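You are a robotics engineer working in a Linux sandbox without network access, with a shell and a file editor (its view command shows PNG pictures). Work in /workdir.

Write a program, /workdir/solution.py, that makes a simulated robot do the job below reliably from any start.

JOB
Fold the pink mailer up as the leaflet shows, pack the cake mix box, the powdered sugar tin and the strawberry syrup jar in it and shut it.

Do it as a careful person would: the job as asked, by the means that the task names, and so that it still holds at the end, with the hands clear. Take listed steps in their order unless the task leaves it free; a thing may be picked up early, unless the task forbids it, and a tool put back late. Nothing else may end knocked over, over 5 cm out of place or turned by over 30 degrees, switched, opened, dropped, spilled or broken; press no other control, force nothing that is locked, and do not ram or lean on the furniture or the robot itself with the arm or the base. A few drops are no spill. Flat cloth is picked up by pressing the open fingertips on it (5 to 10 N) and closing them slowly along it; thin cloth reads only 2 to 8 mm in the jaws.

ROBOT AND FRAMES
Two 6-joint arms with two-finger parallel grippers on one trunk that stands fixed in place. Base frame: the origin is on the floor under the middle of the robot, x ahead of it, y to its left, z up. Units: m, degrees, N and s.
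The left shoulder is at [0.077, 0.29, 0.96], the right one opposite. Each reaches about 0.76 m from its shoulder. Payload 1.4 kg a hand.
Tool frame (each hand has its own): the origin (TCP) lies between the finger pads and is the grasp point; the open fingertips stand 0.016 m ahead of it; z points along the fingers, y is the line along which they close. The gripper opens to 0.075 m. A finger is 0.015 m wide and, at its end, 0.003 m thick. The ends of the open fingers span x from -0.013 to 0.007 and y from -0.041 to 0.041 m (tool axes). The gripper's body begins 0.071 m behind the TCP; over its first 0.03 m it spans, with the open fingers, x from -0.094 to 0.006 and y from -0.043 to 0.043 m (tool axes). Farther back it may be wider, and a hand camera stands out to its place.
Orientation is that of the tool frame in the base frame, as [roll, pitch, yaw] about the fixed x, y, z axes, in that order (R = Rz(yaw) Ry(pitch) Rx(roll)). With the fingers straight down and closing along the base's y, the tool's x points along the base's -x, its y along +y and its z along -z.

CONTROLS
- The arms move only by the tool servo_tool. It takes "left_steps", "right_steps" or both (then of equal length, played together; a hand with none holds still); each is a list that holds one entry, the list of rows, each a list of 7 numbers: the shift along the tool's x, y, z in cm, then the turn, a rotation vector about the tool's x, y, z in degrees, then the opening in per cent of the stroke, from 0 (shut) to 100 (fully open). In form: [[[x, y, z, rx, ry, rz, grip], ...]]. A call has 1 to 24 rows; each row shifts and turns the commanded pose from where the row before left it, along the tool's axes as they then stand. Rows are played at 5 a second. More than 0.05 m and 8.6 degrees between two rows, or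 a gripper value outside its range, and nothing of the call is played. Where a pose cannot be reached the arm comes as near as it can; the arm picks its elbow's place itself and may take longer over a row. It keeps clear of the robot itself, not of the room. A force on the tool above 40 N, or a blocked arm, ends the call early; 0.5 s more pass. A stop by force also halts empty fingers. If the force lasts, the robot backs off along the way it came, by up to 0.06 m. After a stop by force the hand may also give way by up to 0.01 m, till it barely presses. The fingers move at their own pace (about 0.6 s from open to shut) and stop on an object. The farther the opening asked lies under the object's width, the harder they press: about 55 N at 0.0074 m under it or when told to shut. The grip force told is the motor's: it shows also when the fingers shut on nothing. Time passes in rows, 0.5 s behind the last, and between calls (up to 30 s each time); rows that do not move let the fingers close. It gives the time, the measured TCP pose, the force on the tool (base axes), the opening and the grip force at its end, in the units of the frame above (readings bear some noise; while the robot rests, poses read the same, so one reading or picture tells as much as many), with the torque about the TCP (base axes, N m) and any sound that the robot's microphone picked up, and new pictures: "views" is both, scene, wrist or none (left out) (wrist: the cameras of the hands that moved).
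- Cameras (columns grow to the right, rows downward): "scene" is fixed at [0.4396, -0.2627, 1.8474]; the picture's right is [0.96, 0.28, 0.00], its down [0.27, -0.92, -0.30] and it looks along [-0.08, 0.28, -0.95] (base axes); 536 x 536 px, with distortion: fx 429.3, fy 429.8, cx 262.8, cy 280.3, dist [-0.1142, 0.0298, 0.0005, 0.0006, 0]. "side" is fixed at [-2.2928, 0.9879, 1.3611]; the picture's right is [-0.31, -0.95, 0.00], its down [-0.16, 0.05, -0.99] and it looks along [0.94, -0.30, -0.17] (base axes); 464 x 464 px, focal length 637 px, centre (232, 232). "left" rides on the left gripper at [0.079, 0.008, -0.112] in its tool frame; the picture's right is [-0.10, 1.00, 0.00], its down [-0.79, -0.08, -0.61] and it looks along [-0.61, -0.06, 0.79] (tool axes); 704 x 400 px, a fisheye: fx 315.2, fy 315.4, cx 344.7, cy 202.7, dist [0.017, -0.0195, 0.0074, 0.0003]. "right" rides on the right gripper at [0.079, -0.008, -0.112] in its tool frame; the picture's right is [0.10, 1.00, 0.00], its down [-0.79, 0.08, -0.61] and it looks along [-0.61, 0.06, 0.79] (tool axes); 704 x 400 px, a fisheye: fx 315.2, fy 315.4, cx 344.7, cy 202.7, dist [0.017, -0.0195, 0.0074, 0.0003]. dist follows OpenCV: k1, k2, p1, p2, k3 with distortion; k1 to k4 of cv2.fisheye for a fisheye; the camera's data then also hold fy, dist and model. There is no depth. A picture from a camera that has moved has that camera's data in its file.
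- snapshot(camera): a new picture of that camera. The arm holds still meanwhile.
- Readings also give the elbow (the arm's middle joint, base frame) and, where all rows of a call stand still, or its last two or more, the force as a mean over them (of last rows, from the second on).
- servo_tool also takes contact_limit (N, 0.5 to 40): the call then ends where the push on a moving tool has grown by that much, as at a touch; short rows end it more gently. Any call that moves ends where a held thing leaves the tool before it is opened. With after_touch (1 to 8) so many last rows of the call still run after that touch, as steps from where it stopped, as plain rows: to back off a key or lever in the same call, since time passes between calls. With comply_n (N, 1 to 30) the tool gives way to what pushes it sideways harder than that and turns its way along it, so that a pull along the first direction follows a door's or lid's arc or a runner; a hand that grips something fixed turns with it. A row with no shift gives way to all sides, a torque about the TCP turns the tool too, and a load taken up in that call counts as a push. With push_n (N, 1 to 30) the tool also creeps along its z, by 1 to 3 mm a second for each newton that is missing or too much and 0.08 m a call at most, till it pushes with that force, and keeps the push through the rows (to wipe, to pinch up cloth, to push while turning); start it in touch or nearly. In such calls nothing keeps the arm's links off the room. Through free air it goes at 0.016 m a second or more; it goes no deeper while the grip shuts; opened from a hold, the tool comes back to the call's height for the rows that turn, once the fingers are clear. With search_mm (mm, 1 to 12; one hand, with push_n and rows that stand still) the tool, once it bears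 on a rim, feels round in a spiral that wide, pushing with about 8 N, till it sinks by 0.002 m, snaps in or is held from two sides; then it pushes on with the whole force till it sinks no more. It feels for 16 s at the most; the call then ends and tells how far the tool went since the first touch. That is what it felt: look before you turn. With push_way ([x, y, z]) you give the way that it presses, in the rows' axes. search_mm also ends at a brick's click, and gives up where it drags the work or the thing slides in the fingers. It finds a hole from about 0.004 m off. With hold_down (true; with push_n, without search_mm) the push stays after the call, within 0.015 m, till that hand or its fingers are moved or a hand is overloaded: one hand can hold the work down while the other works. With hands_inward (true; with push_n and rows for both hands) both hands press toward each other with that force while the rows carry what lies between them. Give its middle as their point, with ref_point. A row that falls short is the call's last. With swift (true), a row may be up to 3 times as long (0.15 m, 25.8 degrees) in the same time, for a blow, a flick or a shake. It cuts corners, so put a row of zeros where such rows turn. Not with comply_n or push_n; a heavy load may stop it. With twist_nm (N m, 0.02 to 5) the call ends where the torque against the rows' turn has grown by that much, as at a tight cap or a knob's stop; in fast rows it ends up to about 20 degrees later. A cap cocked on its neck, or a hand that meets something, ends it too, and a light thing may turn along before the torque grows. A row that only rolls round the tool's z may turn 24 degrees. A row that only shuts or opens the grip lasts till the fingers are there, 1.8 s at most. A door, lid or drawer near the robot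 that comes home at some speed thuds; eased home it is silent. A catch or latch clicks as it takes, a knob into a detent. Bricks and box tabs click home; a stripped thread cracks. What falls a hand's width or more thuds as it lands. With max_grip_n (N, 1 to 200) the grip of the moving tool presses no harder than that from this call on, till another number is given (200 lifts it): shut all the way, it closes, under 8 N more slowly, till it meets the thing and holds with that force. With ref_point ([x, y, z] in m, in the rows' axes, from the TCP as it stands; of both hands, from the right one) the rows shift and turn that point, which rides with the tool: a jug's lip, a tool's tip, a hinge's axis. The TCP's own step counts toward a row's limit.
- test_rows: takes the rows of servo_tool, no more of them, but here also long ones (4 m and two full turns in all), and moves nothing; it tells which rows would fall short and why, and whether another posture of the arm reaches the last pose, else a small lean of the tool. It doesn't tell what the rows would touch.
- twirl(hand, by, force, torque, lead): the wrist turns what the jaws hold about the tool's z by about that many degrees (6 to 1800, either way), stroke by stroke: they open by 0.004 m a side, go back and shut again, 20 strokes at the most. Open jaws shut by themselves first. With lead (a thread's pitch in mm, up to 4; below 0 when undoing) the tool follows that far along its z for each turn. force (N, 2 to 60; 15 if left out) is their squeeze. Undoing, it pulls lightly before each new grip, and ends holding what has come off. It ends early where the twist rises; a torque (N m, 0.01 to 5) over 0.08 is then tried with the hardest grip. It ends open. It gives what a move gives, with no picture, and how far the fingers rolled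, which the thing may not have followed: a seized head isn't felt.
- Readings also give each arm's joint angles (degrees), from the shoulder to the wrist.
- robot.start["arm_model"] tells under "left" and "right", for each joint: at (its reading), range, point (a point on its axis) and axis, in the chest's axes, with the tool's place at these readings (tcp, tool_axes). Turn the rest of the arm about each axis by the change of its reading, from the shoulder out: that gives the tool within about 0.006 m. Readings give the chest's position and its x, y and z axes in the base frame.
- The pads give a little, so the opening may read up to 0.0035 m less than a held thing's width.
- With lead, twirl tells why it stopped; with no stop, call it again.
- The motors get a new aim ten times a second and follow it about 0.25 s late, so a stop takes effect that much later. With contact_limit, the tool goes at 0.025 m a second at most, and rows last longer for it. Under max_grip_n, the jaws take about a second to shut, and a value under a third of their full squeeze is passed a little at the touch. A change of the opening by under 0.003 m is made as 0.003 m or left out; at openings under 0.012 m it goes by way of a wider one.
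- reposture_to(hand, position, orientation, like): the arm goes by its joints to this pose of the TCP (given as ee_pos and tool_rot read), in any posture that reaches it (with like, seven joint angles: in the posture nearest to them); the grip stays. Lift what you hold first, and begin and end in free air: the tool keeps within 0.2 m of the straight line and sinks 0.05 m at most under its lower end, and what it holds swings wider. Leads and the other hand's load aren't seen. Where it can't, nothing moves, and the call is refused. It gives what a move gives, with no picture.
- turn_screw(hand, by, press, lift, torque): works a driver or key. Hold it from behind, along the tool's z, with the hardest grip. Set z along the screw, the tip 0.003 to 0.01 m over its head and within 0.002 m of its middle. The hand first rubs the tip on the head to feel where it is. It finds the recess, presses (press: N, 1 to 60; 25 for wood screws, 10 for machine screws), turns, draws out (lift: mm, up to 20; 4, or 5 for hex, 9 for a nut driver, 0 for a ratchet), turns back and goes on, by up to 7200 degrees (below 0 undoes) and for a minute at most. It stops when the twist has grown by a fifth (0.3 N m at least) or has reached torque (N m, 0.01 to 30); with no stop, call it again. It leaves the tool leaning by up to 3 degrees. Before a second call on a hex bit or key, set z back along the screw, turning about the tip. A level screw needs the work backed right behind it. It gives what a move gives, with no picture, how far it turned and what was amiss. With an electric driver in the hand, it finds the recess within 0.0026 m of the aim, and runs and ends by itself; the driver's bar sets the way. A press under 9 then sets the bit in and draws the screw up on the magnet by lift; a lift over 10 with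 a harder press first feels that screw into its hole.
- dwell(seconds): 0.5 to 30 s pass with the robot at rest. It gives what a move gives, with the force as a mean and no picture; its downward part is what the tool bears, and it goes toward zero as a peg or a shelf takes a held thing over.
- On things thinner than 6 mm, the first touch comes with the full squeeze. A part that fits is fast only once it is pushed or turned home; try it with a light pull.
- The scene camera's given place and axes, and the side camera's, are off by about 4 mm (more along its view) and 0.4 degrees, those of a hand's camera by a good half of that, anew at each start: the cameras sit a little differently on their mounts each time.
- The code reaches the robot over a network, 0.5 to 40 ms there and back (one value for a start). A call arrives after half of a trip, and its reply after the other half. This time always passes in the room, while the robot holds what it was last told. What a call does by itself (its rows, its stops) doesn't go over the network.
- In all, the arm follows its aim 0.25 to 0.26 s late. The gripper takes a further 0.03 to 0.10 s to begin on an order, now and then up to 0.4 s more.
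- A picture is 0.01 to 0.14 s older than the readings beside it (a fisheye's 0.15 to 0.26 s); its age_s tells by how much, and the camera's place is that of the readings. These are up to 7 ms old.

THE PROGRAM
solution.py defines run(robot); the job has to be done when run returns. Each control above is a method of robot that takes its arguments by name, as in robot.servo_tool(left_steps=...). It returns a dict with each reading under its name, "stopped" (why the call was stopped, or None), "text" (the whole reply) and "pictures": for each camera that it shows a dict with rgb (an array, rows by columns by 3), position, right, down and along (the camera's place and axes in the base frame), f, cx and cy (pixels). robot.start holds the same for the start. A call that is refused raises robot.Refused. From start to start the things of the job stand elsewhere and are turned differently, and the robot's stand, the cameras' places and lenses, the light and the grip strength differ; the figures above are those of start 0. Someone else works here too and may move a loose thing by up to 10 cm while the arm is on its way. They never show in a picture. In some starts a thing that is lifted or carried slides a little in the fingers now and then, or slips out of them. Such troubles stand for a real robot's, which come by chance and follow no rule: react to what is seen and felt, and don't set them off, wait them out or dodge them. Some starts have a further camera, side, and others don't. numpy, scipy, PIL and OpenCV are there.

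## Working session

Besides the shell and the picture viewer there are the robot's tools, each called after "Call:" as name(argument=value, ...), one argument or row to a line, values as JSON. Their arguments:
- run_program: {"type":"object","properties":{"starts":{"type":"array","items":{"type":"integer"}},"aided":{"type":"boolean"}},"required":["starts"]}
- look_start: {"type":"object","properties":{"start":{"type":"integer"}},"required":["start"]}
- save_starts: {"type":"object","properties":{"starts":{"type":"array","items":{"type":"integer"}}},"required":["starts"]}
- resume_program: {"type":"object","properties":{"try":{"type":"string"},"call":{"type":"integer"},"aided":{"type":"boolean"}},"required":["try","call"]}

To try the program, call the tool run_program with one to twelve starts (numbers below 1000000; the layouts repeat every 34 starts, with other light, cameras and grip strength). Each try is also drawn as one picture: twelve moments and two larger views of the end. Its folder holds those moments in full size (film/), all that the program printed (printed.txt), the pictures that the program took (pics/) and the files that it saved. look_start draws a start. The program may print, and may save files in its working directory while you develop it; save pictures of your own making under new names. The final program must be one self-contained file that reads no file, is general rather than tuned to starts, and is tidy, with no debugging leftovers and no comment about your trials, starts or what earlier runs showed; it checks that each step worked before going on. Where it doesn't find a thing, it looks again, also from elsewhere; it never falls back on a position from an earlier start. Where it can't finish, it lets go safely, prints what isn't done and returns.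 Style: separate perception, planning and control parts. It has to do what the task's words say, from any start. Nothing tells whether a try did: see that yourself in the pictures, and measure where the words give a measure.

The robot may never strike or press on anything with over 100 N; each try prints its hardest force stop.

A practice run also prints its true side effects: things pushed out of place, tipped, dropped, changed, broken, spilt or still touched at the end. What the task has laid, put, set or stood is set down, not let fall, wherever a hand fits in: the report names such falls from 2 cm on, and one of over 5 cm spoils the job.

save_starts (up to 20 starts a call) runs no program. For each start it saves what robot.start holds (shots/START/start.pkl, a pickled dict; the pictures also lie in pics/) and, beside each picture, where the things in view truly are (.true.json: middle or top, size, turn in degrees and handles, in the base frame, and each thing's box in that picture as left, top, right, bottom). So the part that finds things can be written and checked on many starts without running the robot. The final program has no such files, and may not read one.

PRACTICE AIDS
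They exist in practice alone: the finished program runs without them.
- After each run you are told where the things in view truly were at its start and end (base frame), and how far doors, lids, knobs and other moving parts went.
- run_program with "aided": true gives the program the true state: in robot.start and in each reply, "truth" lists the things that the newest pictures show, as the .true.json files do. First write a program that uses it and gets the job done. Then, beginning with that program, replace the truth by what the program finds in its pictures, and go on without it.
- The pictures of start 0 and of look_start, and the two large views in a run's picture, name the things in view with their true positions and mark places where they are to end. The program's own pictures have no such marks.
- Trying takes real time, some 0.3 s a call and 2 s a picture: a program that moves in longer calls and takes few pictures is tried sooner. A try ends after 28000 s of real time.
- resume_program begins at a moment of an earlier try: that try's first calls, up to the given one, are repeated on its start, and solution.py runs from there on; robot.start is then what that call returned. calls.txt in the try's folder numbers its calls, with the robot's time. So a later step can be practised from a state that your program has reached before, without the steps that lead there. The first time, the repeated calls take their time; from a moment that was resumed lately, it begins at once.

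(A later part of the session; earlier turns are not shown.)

```bash
cd /workdir; cat src/i_control.py
```

```text
# ---------------------------------------------------------------------------------------------
# Control
# ---------------------------------------------------------------------------------------------

STIFFNESS = np.array([80, 80, 80, 10, 10, 10.]) * 1000      # N mm for each radian
BACKLASH = np.radians([.2, .12, .07, .08, .15, .04])
FRICTION = np.radians([.39, .5, .4, .85, .72, .8])
SAG = np.radians([0, -.15, -.2, 0, 0, 0])
MAX_ROWS, ROW = 24, (49, 8.5)


class Stopped(Trouble):
    """A move ended before its last row."""


class Barred(Stopped):
    """A move was ended before a row that the arms could not have followed."""


def read_pose(reply, hand):
    R = Rotation.from_euler('xyz', reply[hand + '_tool_rot'], degrees=True).as_matrix()
    return frame(R, np.array(reply[hand + '_ee_pos']) * 1000)


class Arm:
    """One arm: its readings, what it was last told, and the errors between readings and truth."""

    def __init__(self, hand, reply):
        self.hand = hand
        self.errors = np.zeros(15)          # joint offsets, shift of the base, shift and turn of the camera
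        self.command = read_pose(reply, hand)
        self.sense = np.zeros(6)            # the way in which each joint last moved
        self.trim = np.zeros(6)
        self.holding = False                # while it is, the jaws are told to shut
        self.load = np.zeros((0, 3))        # points on what it carries, in the tool frame
        self.weight = 0.0
        self.astray = False                 # whether the robot's command may differ from `command`
        self.read(reply)
        self.goal = Way(self.pose(), self.width)

    @property
    def offsets(self):
        return self.errors[:6]

    @property
    def base_error(self):
        return self.errors[6:9]

    def read(self, reply):
        self.q = joints_for(self.hand, read_pose(reply, self.hand))[0]
        self.force = np.array(reply[self.hand + '_force'])
        self.width = reply[self.hand + '_gripper_width'] * 1000
        lag = joints_for(self.hand, self.command)[0] - self.q
        self.slack = BACKLASH * np.clip(1.5 * lag / self.friction(self.q), -1, 1)

    def pose_at(self, q, errors=None):
        errors = self.errors if errors is None else errors
        return shift(*errors[6:9]) @ forward(self.hand, q + errors[:6])

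    def pose(self):
        """Where the tool truly is."""
        return self.pose_at(self.q - self.slack)

    def recalibrate(self, errors):
        """Takes on a new estimate of the errors; the arm's goal stays where it truly is."""
        q = self.joints(self.goal.pose)[0]
        self.errors = errors.copy()
        self.goal = replace(self.goal, pose=self.pose_at(q))

    def joints(self, pose):
        """The readings at which the tool truly has this pose, and their room to the limits."""
        q, room = joints_for(self.hand, shift(*-self.base_error) @ pose)
        q = q - self.offsets
        return q, min(room + 3, room_of(q))

    def friction(self, q, torques=0.0):
        """How far each joint trails its command; that grows with the load that it bears."""
        return FRICTION + 0.13 * np.abs(weight_torques(self.hand, q) - torques) / STIFFNESS

    def torques(self, q, w):
        """What the joints must add to press as the waypoint asks and to bear the load."""
        force = w.force + (0, 0, self.weight)
        return jacobian(self.hand, q + self.offsets).T @ np.r_[force, np.cross(w.pose[:3, :3] @ w.at, w.force)]

    def aim(self, w):
        """The command that leads to a waypoint, led on by the joints' friction and by the force to be applied."""
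        q = self.joints(w.pose)[0]
        sense = np.clip(self.sense + (q - self.joints(self.goal.pose)[0]) / np.radians(.15), -1, 1)
        self.trim[sense * self.sense <= 0] = 0
        self.sense, self.goal = sense, w
        torques = self.torques(q, w)
        lead = sense * (self.friction(q, torques) + BACKLASH) + SAG + self.trim + torques / STIFFNESS
        return forward(self.hand, np.clip(q + lead, LOW, HIGH))

    def rows(self, target, count):
        """So many rows that take the command to the target."""
        opening = 0 if self.holding else np.clip(self.goal.width / OPEN * 100, 0, 100)
        poses = [blend(self.command, target, t) for t in np.linspace(0, 1, count + 1)]
        steps = [inverse(a) @ b for a, b in zip(poses, poses[1:])]
        self.command = target
        return [[round(float(v), 5) for v in (*step[:3, 3] / 10, *turn_vector(step[:3, :3]), opening)] for step in steps]

    def miss(self):
        """By how much the goal's working point is missed."""
        return apply(self.goal.pose, self.goal.at) - apply(self.pose(), self.goal.at)

    def force_for(self, miss):
        """The force that would make up for a miss of the working point."""
        J = jacobian(self.hand, self.q)
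        J = J[:3] + np.cross(J[3:].T, self.goal.pose[:3, :3] @ self.goal.at).T
        return np.linalg.solve(J / STIFFNESS @ J.T, miss)

    def lean_into_error(self):
        """Sets the lead of each joint that stands off its goal so that the next row takes it there."""
        error = self.joints(self.goal.pose)[0] - (self.q - self.slack)
        off = np.abs(error) > np.radians([.12, .12, .15, .25, .25, .4])
        short = off & (error * self.sense > 0.9 * np.abs(error))
        self.trim[short] += np.clip(0.8 * error[short], -.015, .015)
        self.trim[off & ~short] = 0
        self.sense[off] = np.sign(error[off])

    def memory(self):
        return self.command, self.goal, self.sense.copy(), self.trim.copy()

    def recall(self, memory):
        self.command, self.goal, self.sense, self.trim = memory

    def restart(self, command):
        """Goes on from where the arm is, after a move that was not played to its end."""
        self.command, self.sense, self.trim = command, np.zeros(6), np.zeros(6)
        self.goal = Way(self.pose(), self.goal.width)


def blend_ways(a, b, t):
    return replace(b, pose=blend(a.pose, b.pose, t), width=a.width + (b.width - a.width) * t,
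                   force=a.force + (b.force - a.force) * t, at=a.at + (b.at - a.at) * t)


class Rig:
    """Moves the arms along waypoints."""

    def __init__(self, robot):
        self.robot = robot
        self.reply = robot.start
        self.arms = {hand: Arm(hand, self.reply) for hand in HANDS}
        self.clicks = 0

    def move(self, paths, step=15, hold=0, carrying=False, **options):
        """Plays paths (hand -> waypoints) together, in rows of `step` mm, then `hold` rows at rest.
        Rows that the arms could not follow are never sent: the move ends before them."""
        ways = {hand: w + w[-1:] * hold for hand, w in self._divide(paths, step).items()}
        done, count, barred = 0, len(next(iter(ways.values()))), False
        while done < count:
            before = {hand: self.arms[hand].memory() for hand in ways}
            steps, served = self._rows(ways, done, count)
            short = re.findall(r'row (\d+)', self.robot.test_rows(**steps)['text'])
            if short:
                for hand, memory in before.items():
                    self.arms[hand].recall(memory)
                count, barred = served[min(map(int, short)) - 1] - 1, True
                continue
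            try:
                self._take(self.robot.servo_tool(**steps, **options), paths)
                done = served[-1] + 1
            except self.robot.Refused as refusal:
                for hand, memory in before.items():
                    self.arms[hand].recall(memory)
                raise Barred(str(refusal)) from refusal
            except Stopped as stop:
                # Card that springs off a finger is told like a lost load.
                let_go = re.search(r'row (\d+).*left the tool', str(stop))
                if carrying or not let_go:
                    raise
                done = served[np.clip(int(let_go[1]) - 1, 0, len(served) - 1)]
        if barred:
            raise Barred('a pose is out of reach')

    def _rows(self, ways, first, count):
        """The rows of one call from waypoint `first` on, and the waypoint that each row serves."""
        rows, served = {hand: [] for hand in ways}, []
        for k in range(first, count):
            if len(served) > MAX_ROWS - 4:
                break
            aims = {hand: self.arms[hand].aim(path[k]) for hand, path in ways.items()}
            parts = int(max(max(np.divide(apart(self.arms[hand].command, aim), ROW)) for hand, aim in aims.items())) + 1
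            for hand, aim in aims.items():
                rows[hand] += self.arms[hand].rows(aim, parts)
            served += [k] * parts
        return {hand + '_steps': [r] for hand, r in rows.items()}, served

    def steer(self, hand, ways, beside=lambda w: {}, most=3.0, astray=20, **options):
        """Takes a hand that works against card through the waypoints one by one, and makes up by up to
        `most` N for what it misses. `beside` gives the other hand's path for each waypoint."""
        arm, extra = self.arms[hand], np.zeros(3)
        for w in ways:
            w = replace(w, force=w.force + extra)
            self.move({hand: [w], **beside(w)}, **options)
            if np.linalg.norm(arm.miss()) > astray:
                raise Trouble('a hand is caught on something')
            extra = np.clip(extra + 0.6 * arm.force_for(arm.miss()), -most, most)
            self.trace(hand, extra)  # dev

    def _divide(self, paths, step):
        paths = {hand: [self.arms[hand].goal] + list(ways) for hand, ways in paths.items()}
        count = max(map(len, paths.values()))
        paths = {hand: ways + ways[-1:] * (count - len(ways)) for hand, ways in paths.items()}
        progress = [0]
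        for k in range(count - 1):
            spans = [(*apart(w[k].pose, w[k + 1].pose), np.linalg.norm(w[k].force - w[k + 1].force)) for w in paths.values()]
            progress.append(progress[-1] + max((np.array(spans) / (step, min(0.3 * step, 6.5), 3)).max(), 1e-3))
        marks = np.linspace(0, progress[-1], int(np.ceil(progress[-1])) + 1)[1:]
        places = [(min(int(p), count - 2), p) for p in np.interp(marks, progress, range(count))]
        return {hand: [blend_ways(w[k], w[k + 1], p - k) for k, p in places] for hand, w in paths.items()}

    def _take(self, reply, hands):
        self.reply = reply
        self.clicks += sum(line.count('click') for line in reply['text'].splitlines() if line.startswith('heard'))
        for arm in self.arms.values():
            arm.read(reply)
        if reply['stopped'] or 'short' in reply['text']:
            for hand in hands:
                self.arms[hand].restart(read_pose(reply, hand))
                self.arms[hand].astray |= 'short' in reply['text']
            raise Stopped(reply['stopped'] or 'a pose could not be reached')

    def realign(self, hand):
        """In free air, tells an arm its command outright, if a row that fell short has left it in doubt."""
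        arm = self.arms[hand]
        if arm.astray:
            try:
                turned = Rotation.from_matrix(arm.command[:3, :3]).as_euler('xyz', degrees=True)
                reply = self.robot.reposture_to(hand=hand, position=(arm.command[:3, 3] / 1000).tolist(), orientation=turned.tolist())
            except self.robot.Refused:
                return
            arm.astray = False
            self._take(reply, [hand])

    def picture(self, hand):
        return self.robot.snapshot(camera=hand)['pictures'][hand]

    def settle(self, hands, within=1.5, tries=3):
        """Works off what friction leaves between the hands and their goals."""
        for _ in range(tries):
            off = [hand for hand in hands if np.linalg.norm(self.arms[hand].miss()) > within]
            if not off:
                return
            for hand in off:
                self.arms[hand].lean_into_error()
            self.move({hand: [self.arms[hand].goal] for hand in off}, hold=1)

    def grip(self, hand, width, force=200, hold=0):
        """Sets the jaws and leaves the arm as it is; gives the width that they reach. They open only on an arm that does not press."""
        arm = self.arms[hand]
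        if width and arm.holding and arm.goal.force.any():
            self.move({hand: [arm.goal.moved(arm.goal.pose)]})
        arm.holding, arm.goal = width == 0, replace(arm.goal, width=width)
        arm.load, arm.weight = np.zeros((0, 3)), 0.0
        self.move({hand: [arm.goal]}, hold=hold, max_grip_n=force)
        for _ in range(3):
            if self.reply[hand + '_grip_force'] > 0.5 * min(force, 40) or abs(arm.width - width) < 2.5:
                break
            self.move({hand: [arm.goal]}, hold=1)
        if arm.holding:
            arm.goal = replace(arm.goal, width=arm.width)
        return arm.width
```

```bash
cd /workdir; cat src/j_moves.py
```

```text
# ---------------------------------------------------------------------------------------------
# Control: the moves
# ---------------------------------------------------------------------------------------------

class Hands:
    """Makes the planned moves, each after a look from right above its place."""

    def __init__(self, rig):
        self.rig, self.arms, self.move = rig, rig.arms, rig.move
        self.planner = Planner(rig.arms)
        self.eyes = Eyes(rig, self.planner)

    @property
    def mailer(self):
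        return self.planner.mailer

    def go(self, goals, **options):
        """Takes the hands to their goals through free air, by another route if the first one is barred."""
        for attempt in range(4):
            try:
                self.move(self.planner.route(goals, attempt), step=40, hold=2, **options)
                break
            except Barred:
                if attempt == 3:
                    raise
        for hand in goals:
            self.rig.realign(hand)

    def reach(self, paths):
        """Goes to the first waypoints, with an idle hand out of the way of them all."""
        goals = {hand: ways[0] for hand, ways in paths.items()}
        for hand, ways in paths.items():
            other = self.arms[OTHER[hand]]
            if other.hand not in (*paths, self.planner.keeper) and arms_gap(self.planner.rate(hand, ways)[1], [Stance(other, other.goal)]) < 3:
                goals[other.hand] = PARKED[other.hand]
        self.go(goals)

    def watch(self, target, **wish):
        """Pictures of the place at `target`, taken with the hands that are free."""
        paths = viewing_plan(self.planner, target, **wish).ways(self.mailer)
        return self.look(paths) if paths else []

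    def glance(self, target, swing, pitch, far):
        """A picture of the place at `target`, taken with the hand that is best placed."""
        paths = self.planner.best([o for hand in HANDS for o in viewing_options(hand, target, swing, pitch, 0, far)]).ways(self.mailer)
        return self.look(paths) if paths else []

    def look(self, paths):
        """Pictures from the paths' first waypoints, or from as near to them as the hands get."""
        try:
            self.reach(paths)
        except Barred:
            self.move({hand: [self.arms[hand].goal] for hand in paths}, hold=2)
        return [self.eyes.view(hand) for hand in paths]

    def survey(self, *loose):
        """Looks at the mailer, from other sides if need be. The `loose` creases may stand at any angle."""
        for swing, pitch, far in ((0, 8, 340), (25, 20, 400), (-25, 0, 400), (0, 15, 470)):
            views = self.watch(apply(self.mailer.pose, (0, 15, 25)), swing=swing, pitch=pitch, far=far)
            if views and self.eyes.follow(views, loose):
                return views
        raise Trouble('the mailer is not to be seen')

    def approach(self, planning, *args):
        """Plans a move, goes to where it begins and looks from there. Gives each hand's waypoints as they then are due."""
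        for attempt in range(4):
            plan = planning(self.planner, *args)
            if not plan.options:
                raise Trouble('the hands do not reach there')
            planned = plan.ways(self.mailer)
            self.note('%s%s %.2f' % (planning.__name__[:-5], ''.join(h[0].upper() for h in planned), plan.value), *[w[1] for w in planned.values()])  # dev
            self.reach(planned)
            seen = self.eyes.follow([self.eyes.view(hand) for hand in planned])
            due = plan.ways(self.mailer)
            if not seen and attempt == 0:
                self.survey()
            elif all(max(np.divide(apart(a.pose, b.pose), (15, 8))) < 1 for hand in due for a, b in zip(planned[hand], due[hand])):
                return due
        raise Trouble('the mailer does not stay in its place')

    def let_go(self, hand):
        """Takes the force off, opens the jaws a little and draws them back till they are clear."""
        arm = self.arms[hand]
        if self.planner.keeper == hand:
            self.planner.keeper = None
        self.move({hand: [Way(arm.pose(), arm.goal.width)]})
        self.rig.grip(hand, min(OPEN, max(arm.width + 12, 28)))
        here = arm.goal
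        ends = [here.moved(here.pose, z=-back).moved(np.eye(4), z=up) for back, up in ((40, 0), (60, 0), (80, 0), (25, 45), (60, 30), (0, 70))]
        end = max(ends, key=lambda w: self.planner.rate(hand, [replace(w, room=20)])[0])
        self.move({hand: [here.moved(here.pose, z=-20), end]}, step=20)

    def withdraw(self, hands=None):
        """Frees the hands that are near things; without `hands`, all but one that keeps hold of the mailer."""
        for hand in hands or [h for h in HANDS if h != self.planner.keeper]:
            arm = self.arms[hand]
            if arm.holding or Stance(arm, Way(arm.pose(), arm.width)).clearance(self.mailer, self.planner.blocks, (), 20) < 1:
                try:
                    self.let_go(hand)
                except Stopped:
                    pass
        self.eyes.pushed(8, 3, 2)

    def slide(self, paths, press):
        """Presses shut fingertips on a flat thing and takes it along. The arms are soft, so they pull as hard as friction asks."""
        level = np.eye(4)
        self.move({hand: [ways[1].moved(level, z=8)] for hand, ways in paths.items()})
        self.rig.settle(list(paths), 4, 2)
        self.move({hand: [ways[1].moved(level), ways[1].pressing(level, (0, 0, -press))] for hand, ways in paths.items()}, step=10)
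        pulled = {}
        for hand, ways in paths.items():
            along = apply(ways[-2].pose, tip()) - apply(ways[1].pose, tip())
            pulled[hand] = [w.pressing(level, 0.5 * press * along / max(np.linalg.norm(along), 15) - (0, 0, press)) for w in ways[2:-1]]
        self.move(pulled, step=10, hold=1)
        self.note('slid', level, *paths, truth=1)  # dev
        ends = {hand: ways[-2].moved(level, *-self.arms[hand].miss()[:2]) for hand, ways in paths.items()}
        self.move({hand: [w.pressing(level, (0, 0, -press)), w, w.moved(level, z=45)] for hand, w in ends.items()}, step=15)

    def drag(self, target):
        """Slides the mailer with both hands. It slips a little under them, so they aim beyond the target."""
        self.slide(self.approach(drag_plan, blend(self.mailer.pose, target, 1.12)), DRAG_PRESS)
        self.eyes.pushed(10, 4, 0.5, target)

    def hover(self, plan, block):
        """Goes to where a one-handed move on a thing begins, and looks whether it still stands there. Gives the hand and its waypoints."""
        if not plan.options:
            raise Trouble(f'the hands do not reach the {block.name}')
        (hand, planned), = plan.ways(self.mailer).items()
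        self.note('%s %s %.2f' % (plan.options[0].make.__name__[:-5] + hand[0].upper(), block.name, plan.value), planned[1], planned[-1])  # dev
        self.reach({hand: planned})
        if self.eyes.find(block, [self.eyes.view(hand)], 15, 8) <= SURE and block.name != 'board':
            raise Trouble(f'the {block.name} is no longer in its place')
        return hand, plan.ways(self.mailer)[hand]

    def shove(self, by):
        """Shifts the board, with all that stands on it."""
        hand, ways = self.hover(shove_plan(self.planner, by), self.planner.block('board'))
        self.slide({hand: ways}, BOARD_PRESS)
        for block in riders(self.planner):
            block.pose = shift(*by) @ block.pose

    def nudge(self, good, plan):
        """Turns the cake box with a push."""
        hand, (over, start, end) = self.hover(plan, good)
        self.move({hand: [start.moved(good.pose, z=20)]}, hold=1)
        self.rig.settle([hand], 3)
        self.move({hand: [start, end]}, step=8, hold=1)
        self.move({hand: [blend_ways(end, start, 0.3).moved(good.pose), over]}, step=20)

    def carry(self, target):
        """Slides the mailer by a rolled side."""
        hand = self.planner.keeper
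        if not hand:
            (hand, ways), = self.approach(carry_plan, target).items()
            self.move({hand: [ways[1]]}, hold=1)
            self.rig.settle([hand], 2)
            self.rig.grip(hand, 0)
        arm, M = self.arms[hand], self.mailer.pose
        grasp = inverse(M) @ arm.pose()
        self.move({hand: [Way(blend(M, target, t) @ shift(z=1) @ grasp) for t in np.linspace(0, 1, 5)] + [Way(target @ grasp)]}, step=12, hold=1)
        self.eyes.pushed(5, 3, 0.5, arm.pose() @ inverse(grasp))
        if not self.planner.keeper:
            self.let_go(hand)

    def pinch_lift(self, name):
        """Takes a flat panel from crease to edge and tips it up, so that its edge stays off the table.
        The hand bears toward the crease, so that the outer tip slides and the inner one does not."""
        (hand, ways), = self.approach(pinch_lift_plan, name).items()
        press, bias, squeeze = {'back ear': (16, 4, 10), 'inner': (20, 5, 12), 'front': (24, 6, 13)}[kind(name)]
        arm, down, E, top = self.arms[hand], ways[1], self.mailer.crease(name), ways[-1].angles[name]
        self.move({hand: [down.moved(E, z=9)]})
        self.rig.settle([hand])
        self.note('above', E, hand)  # dev
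        inner = np.sign(down.at[1])
        self.move({hand: [down, down.pressing(E, (0, 0, -0.6 * press), tip(8 * inner)),
                          down.pressing(E, (0, bias, -press), tip(inner * down.width / 3))]}, step=6)
        held = self.rig.grip(hand, 0, squeeze)
        self.note('shut', E, hand)  # dev
        pivot = E @ shift(*apply(inverse(E) @ arm.pose(), tip(inner * held / 2))[:2], CARD)

        def rolled(angle, force):
            pose = pivot @ frame(rx(-angle)) @ inverse(pivot) @ down.pose
            return Way(pose).pressing(E, (0, bias * (force / press) ** 3, -force), tip(inner * (held / 2 + 8)))

        reached = 0
        for angles in ((5, 16), np.linspace(25, top, 3)):
            if arm.width > PANELS[name].length - 14:
                self.move({hand: [rolled(a, np.interp(a, [20, 60], [press, 0.6 * press])) for a in angles]}, step=14, hold=2 * (reached > 0))
                reached = angles[-1]
        self.note('top %d' % reached, E, hand)  # dev
        self.move({hand: [rolled(0.45 * reached, 0.5 * press), rolled(0.4 * reached, 0)]}, step=20)
        width = min(OPEN, max(held + 8, 20))
        self.rig.grip(hand, width)
        self.move({hand: [replace(rolled(0.3 * reached, 0), width=width).moved(E, z=60)]}, step=20)
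        self.eyes.expect({name: max(0.45 * (reached - 12), 0)}, 8)

    def scoop(self, name, crush=0):
        """Folds a lifted panel well past upright while the other hand holds the blank down."""
        (hand, ways), (other, holding) = self.approach(scoop_plan, name).items()
        E, hold, press, last = self.mailer.crease(name), holding[2], -holding[1].force[2], ways[-1].angles[name]
        self.move({hand: [ways[1].moved(E, z=8)], other: [hold.moved(E, z=9)]})
        self.rig.settle([hand], 2)
        self.rig.settle([other], 4, 2)
        self.note('above', E, hand, other)  # dev
        self.move({hand: [ways[1]], other: [hold, holding[1]]}, step=8)
        self.move({hand: [ways[1].moved(E, y=7), ways[2]]}, step=8)
        self.move({hand: ways[3:], other: [replace(hold, force=np.r_[-0.6 * w.force[:2], -press]) for w in ways[3:]]}, step=12, hold=4)
        self.note('fold', E, hand, other, truth=1)  # dev
        back = [replace(w.moved(E), width=48) for w in ways[:1:-1] if w.angles[name] > 86]
        back = {hand: back + [back[-1].moved(E, y=-6, z=55)]}
        if crush:
            self.move({hand: [ways[-1].pressing(E, (0, 1.5, -9))]})
            self.move({other: [hold, holding[0]]}, step=20)
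            self.overfold(hand, crush)
            self.move(back, step=20)
        else:
            self.move({**back, other: [hold.pressing(E, (0, 0, -8))]}, step=25)
            self.move({other: [hold, holding[0]]}, step=20)
        self.eyes.expect({name: 87 if crush else 0.59 * (last - 12)}, 6)

    def overfold(self, hand, force):
        """The other hand joins the one that has folded the front wall, and each presses it down with this force."""
        E, pressed, other = self.mailer.crease('front'), self.arms[hand].goal, OTHER[hand]
        self.eyes.expect({'front': 138}, 6)
        plan = overfold_plan(self.planner.supposing(keeper=hand), -np.sign(apply(inverse(E), pressed.pose[:3, 3])[0]))
        if not plan.options:
            raise Trouble('the second hand does not reach the front wall')
        over, touch, down = plan.ways(self.mailer)[other]
        self.go({other: over})
        self.move({other: [touch.moved(E, z=8)]})
        self.rig.settle([other], 2)
        for part in (0.5, 1):
            self.move({other: [blend_ways(touch, down, part * force / 28).pressing(E, (0, 0, -part * force))],
                       hand: [pressed.moved(E, y=0.2 * part * force, z=-0.4 * part * force).pressing(E, (0, 0, -part * force))]}, step=8, hold=int(4 * part))
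        self.note('crush %d' % force, E, hand, other, truth=1)  # dev
        self.move({other: [touch, over.moved(E, y=-6, z=15)], hand: [pressed]}, step=20)
        self.go({other: PARKED[other]})
        self.eyes.expect({('front ear', side): -20 for side in SIDES}, 10)

    def front_ear(self, side):
        """Sweeps a front ear round while the other hand holds the front wall."""
        (hand, ways), (other, holding) = self.approach(front_ear_plan, side).items()
        M, name = self.mailer.pose, ('front ear', side)
        self.move({hand: [ways[1]], other: [holding[1]]})
        self.rig.settle([other], 2)
        if self.rig.grip(other, 0, 30) < 1.2:
            raise Trouble('the jaws missed the front wall')
        self.move({other: [replace(holding[1], width=0).pressing(M, (0, 0, -6))]})
        self.move({hand: ways[2:-1]}, step=15, hold=4)
        self.note('sweep', M, hand, other, truth=1)  # dev
        self.move({hand: [w.moved(M) for w in ways[-3:-7:-1]] + [ways[-6].moved(M, z=55)]}, step=25)
        self.move({other: [replace(holding[1], width=0)]})
        self.rig.grip(other, 50)
        self.move({other: [holding[0]]}, step=20)
        self.eyes.expect({name: 0.59 * (ways[-2].angles[name] - 12)}, 6)

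    def crank(self):
        """Raises the back wall by its ear, and keeps hold of it."""
        (hand, ways), = self.approach(crank_plan, crank_advance(self.planner)).items()
        M, arm = self.mailer.pose, self.arms[hand]
        self.move({hand: [ways[1]]})
        self.rig.settle([hand], 2)
        if self.rig.grip(hand, 0, hold=1) < 1.2:
            raise Trouble('the jaws missed the back ear')
        self.note('gripped', M, hand)  # dev
        rise, press = ([replace(w, width=0) for w in part] for part in (ways[2:-5], ways[-5:]))
        self.move({hand: rise}, step=14)
        self.note('cranked', M, hand, truth=1)  # dev
        drift = shift(*(apply(arm.pose(), tip()) - apply(arm.goal.pose, tip()))[:2])
        press = [replace(w, pose=drift @ w.pose) for w in press]
        self.move({hand: [press[0].pressing(M, (0, -1, -6))]})
        self.rig.grip(hand, 0, 9, hold=2)
        for w in press[1:]:
            self.move({hand: [w]}, step=5, hold=2)
        self.move({hand: [press[-1]]}, hold=3)
        self.note('stop', M, hand, truth=1)  # dev
        self.rig.grip(hand, 0, hold=2)
        self.planner.keeper = hand
        self.eyes.pushed(10, 4, 1, drift @ press[-1].carry @ M)
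        self.eyes.expect(press[-1].angles, 5)

    def tilt_back(self, angle):
        """Turns the hand that holds a back ear till the back wall stands at this angle."""
        hand, M = self.planner.keeper, self.mailer.pose
        pose = M @ about(rx(angle - self.mailer.angle('back')), (0, 66.5, CARD / 2)) @ inverse(M) @ self.arms[hand].pose()
        self.move({hand: [Way(pose).pressing(M, (0, 0, -8), apply(inverse(pose) @ M, (apply(inverse(M), pose[:3, 3])[0], 25, 0)))]}, step=6)
        self.eyes.pushed(3, 1)
        self.eyes.expect({'back': angle}, 4)

    def back_ear(self, side, last):
        """Bends a back ear that stands out too far inward again."""
        (hand, ways), = self.approach(back_ear_plan, side, last).items()
        M = self.mailer.pose
        self.move({hand: ways[1:]}, step=12, hold=2)
        self.note('bent', M, hand, truth=1)  # dev
        self.move({hand: [w.moved(M) for w in ways[:2:-1]] + [ways[3].moved(M, y=-30, z=50)]}, step=20)
        self.eyes.expect({('back ear', side): 86}, 6)

    def roll(self, side):
        """Rolls a side over its ears while the other hand holds the mailer down."""
        (hand, ways), = self.approach(roll_plan, side).items()
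        M, holder = self.mailer.pose, self.planner.keeper
        self.move({hand: [ways[1]]})
        self.rig.settle([hand], 2)
        hold = self.arms[holder].goal
        hold = replace(hold, at=apply(inverse(hold.pose) @ M, (-side * 85, 20, 0)))

        def holding(w):
            return {holder: [replace(hold, force=np.r_[-0.5 * w.force[:2], -14])]}

        self.move({hand: ways[2:5], **holding(ways[4])}, step=8, max_grip_n=200)
        self.eyes.expect({('outer', side): 60, ('inner', side): 60}, 25)
        self.rig.steer(hand, ways[5:-2], holding, step=8)
        lowered = ways[-3].moved(M, z=ways[-2].pose[2, 3] - ways[-3].pose[2, 3])
        self.move({hand: [lowered, ways[-2]], holder: [hold.pressing(M, (0, 0, -8))]}, step=4, hold=3)
        self.note('closed', M, hand, holder, truth=1)  # dev
        self.seat(hand, side)

    def reseat(self, side):
        """Goes astride a side that is rolled but not locked, and seats it."""
        (hand, ways), = self.approach(seat_plan, side).items()
        self.move({hand: [ways[1]]}, step=10, hold=1, contact_limit=12)
        self.seat(hand, side)

    def seat(self, hand, side):
        """Feels where a rolled side stands, pushes its tabs out over their slots, and presses on its rim till both click."""
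        arm, clicks = self.arms[hand], self.rig.clicks
        if abs(arm.miss()[2]) > 12 or not 6 < self.rig.grip(hand, 0, 35) < 12:
            raise Trouble('the side is not between the jaws')
        off = apply(inverse(self.mailer.pose) @ arm.pose(), tip())[0] - side * 104.5
        self.eyes.pushed(5, 2, 1, self.mailer.pose @ shift(off))
        self.eyes.expect({('outer', side): 90, ('rim', side): 70, ('inner', side): 108}, 4)
        self.rig.grip(hand, 15)
        for cant, force in ((8, 27), (10, 29), (6.5, 30), (12, 31), (9, 33)):
            rest, *ways = [astride(self.mailer, side, height, 15, n, part * cant)
                           for height, n, part in ((17, 0, 0), (15, 5, 0.7), (14, 10, 1), (14, 20, 1), (15, force, 0.8))]
            self.move({hand: [rest]}, step=5)
            try:
                self.move({hand: ways}, step=5, hold=1)
            except Barred:
                pass
            self.note('pressed', self.mailer.pose, hand, truth=2)  # dev
            self.move({hand: [ways[0], rest]})
            if self.rig.clicks - clicks >= 2:
                break
        self.move({hand: [astride(self.mailer, side, 25, 30)]})

    def take_over(self, side):
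        """A hand takes hold of a rolled side, and the other one lets go."""
        hand, holder = HANDS[side > 0], self.planner.keeper
        if apart(self.arms[hand].pose(), astride(self.mailer, side, 25, 13).pose)[0] > 15:
            self.move({hand: self.approach(seat_plan, side)[hand][1:]}, step=10)
        self.move({hand: [astride(self.mailer, side, 25, 13)]})
        if self.rig.grip(hand, 0) < 5:
            raise Trouble('the jaws missed the side')
        if holder:
            self.let_go(holder)
        self.planner.keeper = hand

    def transfer(self, good, plan):
        """Carries a good as planned."""
        hand, (over, take, *planned) = self.hover(plan, good)
        arm, level = self.arms[hand], np.eye(4)
        self.move({hand: [blend_ways(over, take, 0.5), take.moved(level, z=12)]}, hold=1)
        self.rig.settle([hand], 3)
        self.move({hand: [take]}, step=6, hold=1)
        self.rig.settle([hand], 2)
        held = self.rig.grip(hand, 0, 14)
        self.note('taken', good.pose, hand)  # dev
        if abs(held - good.size[0]) > 8:
            raise Trouble(f'the jaws missed the {good.name}')
        slip, grasp = inverse(take.pose) @ arm.pose(), inverse(take.pose) @ good.pose

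        def due():
            return [replace(w, pose=w.pose @ slip, width=held) for w in plan.ways(self.mailer)[hand][2:]]

        self.planner.blocks.remove(good)
        try:
            arm.weight = WEIGHT[good.name]
            self.move({hand: [replace(take.moved(level, z=45), width=held)]}, carrying=True)
            arm.load = apply(inverse(take.pose), good.corners())
            self.go({hand: due()[0]}, carrying=True)
            self.eyes.follow([self.eyes.view(hand)])
            above, lower, put = due()
            self.move({hand: [lower]}, hold=1, carrying=True)
            self.rig.settle([hand], 2)
            self.move({hand: [put.moved(level, z=5)]}, step=8, hold=1, carrying=True)
            self.rig.settle([hand], 2)
            self.move({hand: [put.moved(level, z=-1)]}, step=3, hold=1, carrying=True)
            self.note('put', self.mailer.pose, hand)  # dev
        finally:
            good.pose = self.resting(arm.pose() @ inverse(slip) @ grasp)
            self.planner.blocks.append(good)
        self.rig.grip(hand, planned[-1].width)
        self.move({hand: [replace(w, width=arm.goal.width) for w in (lower, above)]})

    def resting(self, pose):
        """The pose of a good once it stands on what is under it."""
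        board, place = self.planner.block('board'), pose[:3, 3]
        height = (board.size[2] if outside(apply(inverse(board.pose), place), board.edges) < 0 else
                  CARD if outside(apply(inverse(self.mailer.pose), place), EDGES[0]) < 0 else 0)
        return poses_of([place_of(pose)], TABLE + height)[0]

    def wing(self, side):
        """Folds a wing flat onto the lid, so that it springs back no farther than upright."""
        (hand, ways), (other, holding) = self.approach(wing_plan, side).items()
        M = self.mailer.pose
        self.move({hand: [ways[1]], other: [holding[1]]}, hold=1)
        self.rig.settle([other], 2)
        self.rig.grip(other, 0, 30)
        hold = self.arms[other].goal
        self.move({hand: ways[2:-1], other: [replace(hold, force=np.r_[-0.5 * w.force[:2], -10]) for w in ways[2:-1]]}, step=12, hold=3)
        self.note('sweep', M, hand, other, truth=1)  # dev
        self.move({hand: [w.moved(M) for w in ways[-3:-6:-1]] + ways[-1:]}, step=20)
        self.move({other: [hold]})
        self.rig.grip(other, holding[0].width)
        self.move({other: [holding[0]]}, step=20)
        self.eyes.expect({('wing', side): 90}, 6)
        self.eyes.expect({'lid': self.mailer.angle('lid')}, 4)

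    def shut(self):
        """Bends the flap, swings the lid down and tucks the flap in behind the front wall."""
        plan = lid_plan(self.planner)
        if not plan.options:
            raise Trouble('the hands do not reach the flap')
        (other, turning), = self.approach(lambda _: Plan(plan.value, plan.options[:1])).items()
        hand, ways, M = OTHER[other], plan.options[1].ways(self.mailer), self.mailer.pose
        self.move({other: [turning[1]]}, hold=1)
        self.rig.settle([other], 2)
        if self.rig.grip(other, 0) < 1.2:
            raise Trouble('the jaws missed the flap')
        self.move({other: turning[2:-2]}, step=15, hold=2)
        self.note('twist', M, other, truth=1)  # dev
        self.eyes.expect(turning[-3].angles, 5)
        self.go({hand: ways[0]})
        self.move({hand: [ways[1]]}, hold=1, max_grip_n=200)
        self.rig.settle([hand], 2)
        self.move({hand: [ways[2]], other: [turning[-3].moved(M)]}, step=6, hold=1)
        self.rig.grip(other, turning[-2].width)
        self.move({other: turning[-1:]}, step=20)
        self.note('alone', M, hand, other, truth=1)  # dev
        self.go({other: PARKED[other]})
        for part in [ways[3:5], ways[5:7], ways[7:9]] + [[w] for w in ways[9:-1] + [ways[-2].pressing(M, (0, 0, -15))]]:
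            self.move({hand: part}, step=8, hold=1)
            self.note('tuck', M, hand, truth=1)  # dev
        self.move({hand: [ways[-2].moved(M), ways[-1]]})
        self.eyes.expect({'lid': 90, 'flap': 90}, 3)
```

```bash
cd /workdir; cat src/k_job.py; cat src/e_eyes.py
```

```text
# ---------------------------------------------------------------------------------------------
# The job
# ---------------------------------------------------------------------------------------------

class Job(Hands):
    """The steps of the job. Each is checked by a look, and tried again if it did not work."""

    def steps(self):
        return ([('finding the things', self.get_bearings)] +
                [('creasing a side', self.fold, ('inner', side)) for side in SIDES] +
                [('raising the front wall', self.fold, 'front')] +
                [(f'folding a {ear} in', self.fold, (ear, side)) for ear in ('back ear', 'front ear') for side in SIDES] +
                [('raising the back wall', self.raise_back)] +
                [('rolling a side in', self.lock_side)] * len(SIDES) +
                [('packing the goods', self.pack)] * len(GOODS) +
                [('folding a wing', self.fold, ('wing', side)) for side in SIDES] +
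                [('shutting the lid', self.close), ('putting the board back', self.put_board_back)])

    def work(self, first=0):
        steps = self.steps()
        for k, (_, step, *args) in list(enumerate(steps))[first:]:
            self.made, self.shunned = [], []
            self.begin(k, step, args)  # dev
            try:
                step(*args)
            except Trouble as trouble:
                print(f'Stopped: {trouble}. Not done:', ', '.join(dict.fromkeys(name for name, *_ in steps[k:])))
                break
        self.clear_away()

    def clear_away(self):
        self.withdraw(HANDS)
        try:
            self.go({hand: replace(PARKED[hand], width=OPEN) for hand in HANDS})
        except Trouble as trouble:
            print(f'The arms stay where they are: {trouble}')

    def attempt(self, move, *args):
        """Makes a move, in another way if this step has made it before; if it breaks off, the hands withdraw."""
        Option.whim = 0 if move == self.drag else min(0.12 * self.made.count(move), 0.36)
        self.made.append(move)
        try:
            return move(*args)
        except Trouble as trouble:
            print(f'A move broke off: {trouble}')
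            self.shunned += [place_of(self.mailer.pose)] * isinstance(trouble, Barred)
            self.withdraw()
        finally:
            Option.whim = 0
            self.eyes.pushed(6, 2.5, 1)

    def get_bearings(self):
        """Looks round from high up, and then at the blank from many sides, which shows the arms' errors."""
        views = [self.eyes.view(hand, self.rig.robot.start['pictures'][hand]) for hand in HANDS]
        seen = self.eyes.discover(views)
        for toward, pitch in ((0, 15), (45, 20), (-45, 20)):
            R = rz(toward) @ ry(-pitch) @ DOWN
            self.go({hand: Way(frame(R, (310, 220 * side + toward, 990)), OPEN) for hand, side in zip(HANDS, SIDES)})
            views += [self.eyes.view(hand) for hand in HANDS]
            seen = (seen and self.eyes.follow(views[-2:])) or self.eyes.discover(views[-2:])
        self.survey() if seen else self.sweep_for_blank()
        self.eyes.take_stock(views)
        for swing, pitch, roll, far in ((30, -10, 12, 290), (-35, 15, -15, 270), (-15, -15, 17, 250), (45, 20, -8, 270)):
            views += self.watch(self.mailer.pose[:3, 3], spread=80, swing=swing, pitch=pitch, roll=roll, far=far)
            self.eyes.follow(views[-2:])
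        self.eyes.tracker.anchor()
        self.eyes.take_stock(views)
        for target in ((600, -200), (650, 300), (450, -450), (700, 0)):
            if 'board' not in [block.name for block in self.planner.blocks]:
                views += self.watch(np.array([*target, TABLE]), pitch=20, far=420)
                self.eyes.take_stock(views)
        self.view_board(40)
        self.eyes.mark_table()
        self.home = self.planner.block('board').pose

    def sweep_for_blank(self):
        for target in product((330, 480), (0, 200, -200)):
            if self.eyes.discover(self.watch(np.array([*target, TABLE]), far=450)):
                return
        raise Trouble('the mailer is not to be seen')

    def stand(self, stage):
        """Slides the mailer to where the arms can do a stage of the job, with the board out of its way."""
        target = choose_stand(self.planner, stage, self.shunned)
        if target is None:
            return
        enough = stage_value(self.planner.supposing(mailer=replace(self.mailer, pose=target)), stage, self.planner.floor) - 0.1
        slide, misses = self.carry if self.eyes.tracker.locked else self.drag, [np.inf] * 2
        for _ in range(8):
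            miss = max(np.divide(apart(self.mailer.pose, target), (7, 2.2)))
            if miss < 1 or miss > 0.8 * misses[-2] or (miss < 3.5 and stage_value(self.planner, stage, enough) > enough):
                return
            self.note('stand %s %s %.2f' % (stage, vec(place_of(target)), enough))  # dev
            by = clearing_shift(self.planner, target)
            if by is None:
                misses.append(miss)
                self.attempt(slide, next_stop(self.planner, target))
                self.survey()
            else:
                self.shift_board(by)

    def shift_board(self, by):
        self.attempt(self.shove, by)
        self.view_board(np.linalg.norm(by))

    def view_board(self, reach):
        """Finds the board and the goods on it anew; gives the names of the goods that are not known."""
        board = self.planner.block('board')
        elsewhere = [b.name for b in self.planner.blocks if b not in riders(self.planner)]
        views, sought = self.locate(board, reach), [good for good in GOODS if good.name not in elsewhere]
        for swing, pitch in ((30, 10), (-30, 25), (None, None)):
            sought = self.eyes.find_goods(sought, views)
            if not sought or swing is None:
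                return [good.name for good in sought]
            views = self.glance(board.pose[:3, 3], swing, pitch, 380)

    def put_board_back(self):
        for _ in range(3):
            by = (self.home - self.planner.block('board').pose)[:3, 3]
            if np.linalg.norm(by) > 25:
                self.shift_board(by)

    def fold(self, name):
        """Folds a panel till it is seen to rest far enough up."""
        stage, crush = kind(name), 23
        for _ in range(6):
            angle = self.mailer.angle(name)
            if angle >= LEAST[stage]:
                return
            self.stand('box' if stage == 'wing' else stage)
            if stage in ('wing', 'front ear'):
                self.attempt(self.wing if stage == 'wing' else self.front_ear, name[1])
            elif stage == 'inner' or angle < LIFTED:
                self.attempt(self.pinch_lift, name)
            elif stage == 'front':
                self.attempt(self.scoop, name, crush)
                crush = min(crush + 3, 30)
            else:
                self.attempt(self.scoop, name)
            self.survey(name)
        if self.mailer.angle(name) < LEAST[stage] - 3:
            raise Trouble(f'the {stage} does not stay folded')

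    def raise_back(self):
        for _ in range(3):
            if not self.planner.keeper:
                self.stand('crank')
                self.attempt(self.crank)
            if self.planner.keeper:
                self.tilt_back(87)
            self.survey('back')
            if self.planner.keeper and 85 < self.mailer.angle('back') < 89:
                return
        if not self.planner.keeper or not 83 < self.mailer.angle('back') < 91:
            raise Trouble('the back wall does not stand')

    def lock_side(self):
        """Rolls a side over its two ears till its tabs have clicked into their slots."""
        locked = [side for side in SIDES if ('outer', side) in self.eyes.tracker.locked]
        side = -locked[0] if locked else SIDES[HANDS.index(self.planner.keeper)]
        outer, rim, inner = [(name, side) for name in ('outer', 'rim', 'inner')]
        clicks = self.rig.clicks
        for _ in range(4):
            if locked and self.planner.keeper != HANDS[side < 0]:
                self.attempt(self.take_over, -side)
                self.survey(('back ear', side))
                self.stand('box')
            rolled = self.mailer.angle(outer) > 80 and self.mailer.angle(rim) + self.mailer.angle(inner) > 160
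            for last in (105, 112, 120):
                if not rolled and self.mailer.angle(('back ear', side)) < LEAST['back ear']:
                    self.attempt(self.back_ear, side, last)
                    self.survey(('back ear', side))
            self.attempt(self.reseat if rolled else self.roll, side)
            if self.rig.clicks - clicks >= 2:
                break
            self.withdraw()
            self.survey(outer, inner, outer)
        else:
            raise Trouble('the tabs of a side do not click in')
        self.eyes.tracker.lock([outer, rim, inner, ('front ear', side), ('back ear', side)])
        if locked:
            self.withdraw(HANDS)
            self.survey()

    def pack(self):
        """Packs the nearest good that is not yet in the box. One that is hard to take is first turned or brought nearer."""
        if not any(block.packed is not None for block in self.planner.blocks):
            self.view_board(30)
        loose = [self.planner.block(good.name) for good in GOODS if self.planner.block(good.name).packed is None]
        good = min(loose, key=lambda g: min(np.linalg.norm(g.pose[:3, 3] - MOUNT[hand]) for hand in HANDS))
        self.locate(good)
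        for _ in range(10):
            move, *args = packing_move(self.planner, good)
            if move == 'shift':
                self.shift_board(*args)
            else:
                self.attempt(self.nudge if move == 'turn' else self.transfer, good, *args)
            if not self.inside(good) or self.eyes.find(good, self.survey(), 15, 15) <= SURE:
                self.locate(good)
            if self.inside(good):
                good.packed = inverse(self.mailer.pose) @ good.pose
                return
        raise Trouble(f'the {good.name} could not be packed')

    def inside(self, good):
        return outside(apply(inverse(self.mailer.pose), good.corners()), EDGES[0]).max() < 4

    def locate(self, block, reach=30):
        """Finds a thing anew, from other sides and farther round if need be. Gives the views that show it."""
        for swing, pitch, far, more in ((0, 20, 300, 0), (0, 15, 380, 100), (30, 25, 400, 130), (-30, 5, 450, 220)):
            views = self.glance(block.pose[:3, 3], swing, pitch, far + block.size[0] / 3)
            if views and self.eyes.find(block, views, reach + more, 30 if block.name == 'board' else 90) > SURE:
                if block.name != 'board' and abs((rest := self.resting(block.pose))[2, 3] - block.pose[2, 3]) > 1:
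                    block.pose = rest
                    self.eyes.find(block, views, 25, 10)
                return views
        raise Trouble(f'the {block.name} is not to be seen')

    def close(self):
        for _ in range(3):
            self.stand('box')
            self.attempt(self.shut)
            self.survey('lid', 'flap')
            if self.mailer.angle('lid') > 86:
                return
        raise Trouble('the lid does not stay shut')


def run(robot):
    Job(Rig(robot)).work()
# ---------------------------------------------------------------------------------------------
# Perception: looking
# ---------------------------------------------------------------------------------------------

SURE = 0.42     # the quality from which a thing counts as found


class Eyes:
    """Takes pictures with the hands' cameras, and keeps what the arms and the planner know up to date."""

    def __init__(self, rig, planner):
        self.rig, self.planner, self.tracker = rig, planner, Tracker()
        self.greys = {hand: [] for hand in HANDS}
        self.publish()

    def view(self, hand, picture=None):
        arms, greys = self.rig.arms, self.greys[hand]
        view = View(picture or self.rig.picture(hand), arms[hand], arms[OTHER[hand]], np.median(greys, axis=0) if len(greys) > 4 else None)
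        greys += [view.grey] * (len(greys) <= 4)
        return view

    def publish(self):
        for hand, arm in self.rig.arms.items():
            arm.recalibrate(self.tracker.state[Tracker.ERRORS[hand]])
        self.planner.mailer = self.tracker.mailer()
        for block in self.planner.blocks:
            if block.packed is not None:
                block.pose = self.planner.mailer.pose @ block.packed

    def expect(self, angles, doubt):
        for name, angle in angles.items():
            self.tracker.bent(name, angle, doubt)
        self.publish()

    def pushed(self, shift_by, turn_by, bend_by=0.0, pose=None):
        self.tracker.shaken(shift_by, turn_by, bend_by, pose)
        self.publish()

    def follow(self, views, loose=()):
        """Corrects what is known of the mailer; tells whether the views show it."""
        self.tracker.shaken(0.3, 0.1, 0.1)
        seen = self.tracker.correct(views, loose)
        self.publish()
        return seen

    def discover(self, views):
        """Seeks the flat blank anywhere in front of the robot."""
        self.tracker = Tracker()
        seen = self.tracker.correct(views, (), 350, 180)
        self.publish()
        return seen

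    def find(self, block, views, reach, spin):
        """Seeks a thing round where it was; if the views show it, it is noted there. Gives the quality."""
        found, quality = max((find_block(block, view, reach, spin, self.tracker.random) for view in views), key=lambda f: f[1], default=(block, 0))
        if quality > SURE:
            block.pose = found.pose
        return quality

    def take_stock(self, views):
        """Seeks the leaflet and the board, and the goods on that."""
        mailer = self.planner.mailer
        leaflet, board = LEAFLET.at(mailer.pose @ shift(y=450)), BOARD.at(BOARD.pose)
        qualities = {leaflet: self.find(leaflet, [view.without(mailer) for view in views], 320, 55), board: self.find(board, views, 400, 90)}
        self.planner.blocks = [block for block, quality in qualities.items() if quality > SURE]
        if qualities[board] > SURE:
            self.find_goods(GOODS, views)

    def find_goods(self, goods, views):
        """Seeks goods on the board; gives those that the views do not show."""
        board, missing = self.planner.block('board'), []
        for good in goods:
            good = good.at(board.pose @ shift(z=board.size[2]))
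            if self.find(good, views, 135, 180) > SURE:
                self.planner.blocks = [b for b in self.planner.blocks if b.name != good.name] + [good]
            else:
                missing.append(good)
        return missing

    def mark_table(self):
        """Notes the part of the table that things are seen to stand on."""
        feet = [apply(self.planner.mailer.pose, RIM_POINT)] + [block.corners() for block in self.planner.blocks]
        self.planner.table = ConvexHull(np.vstack(feet)[:, :2]).equations
```

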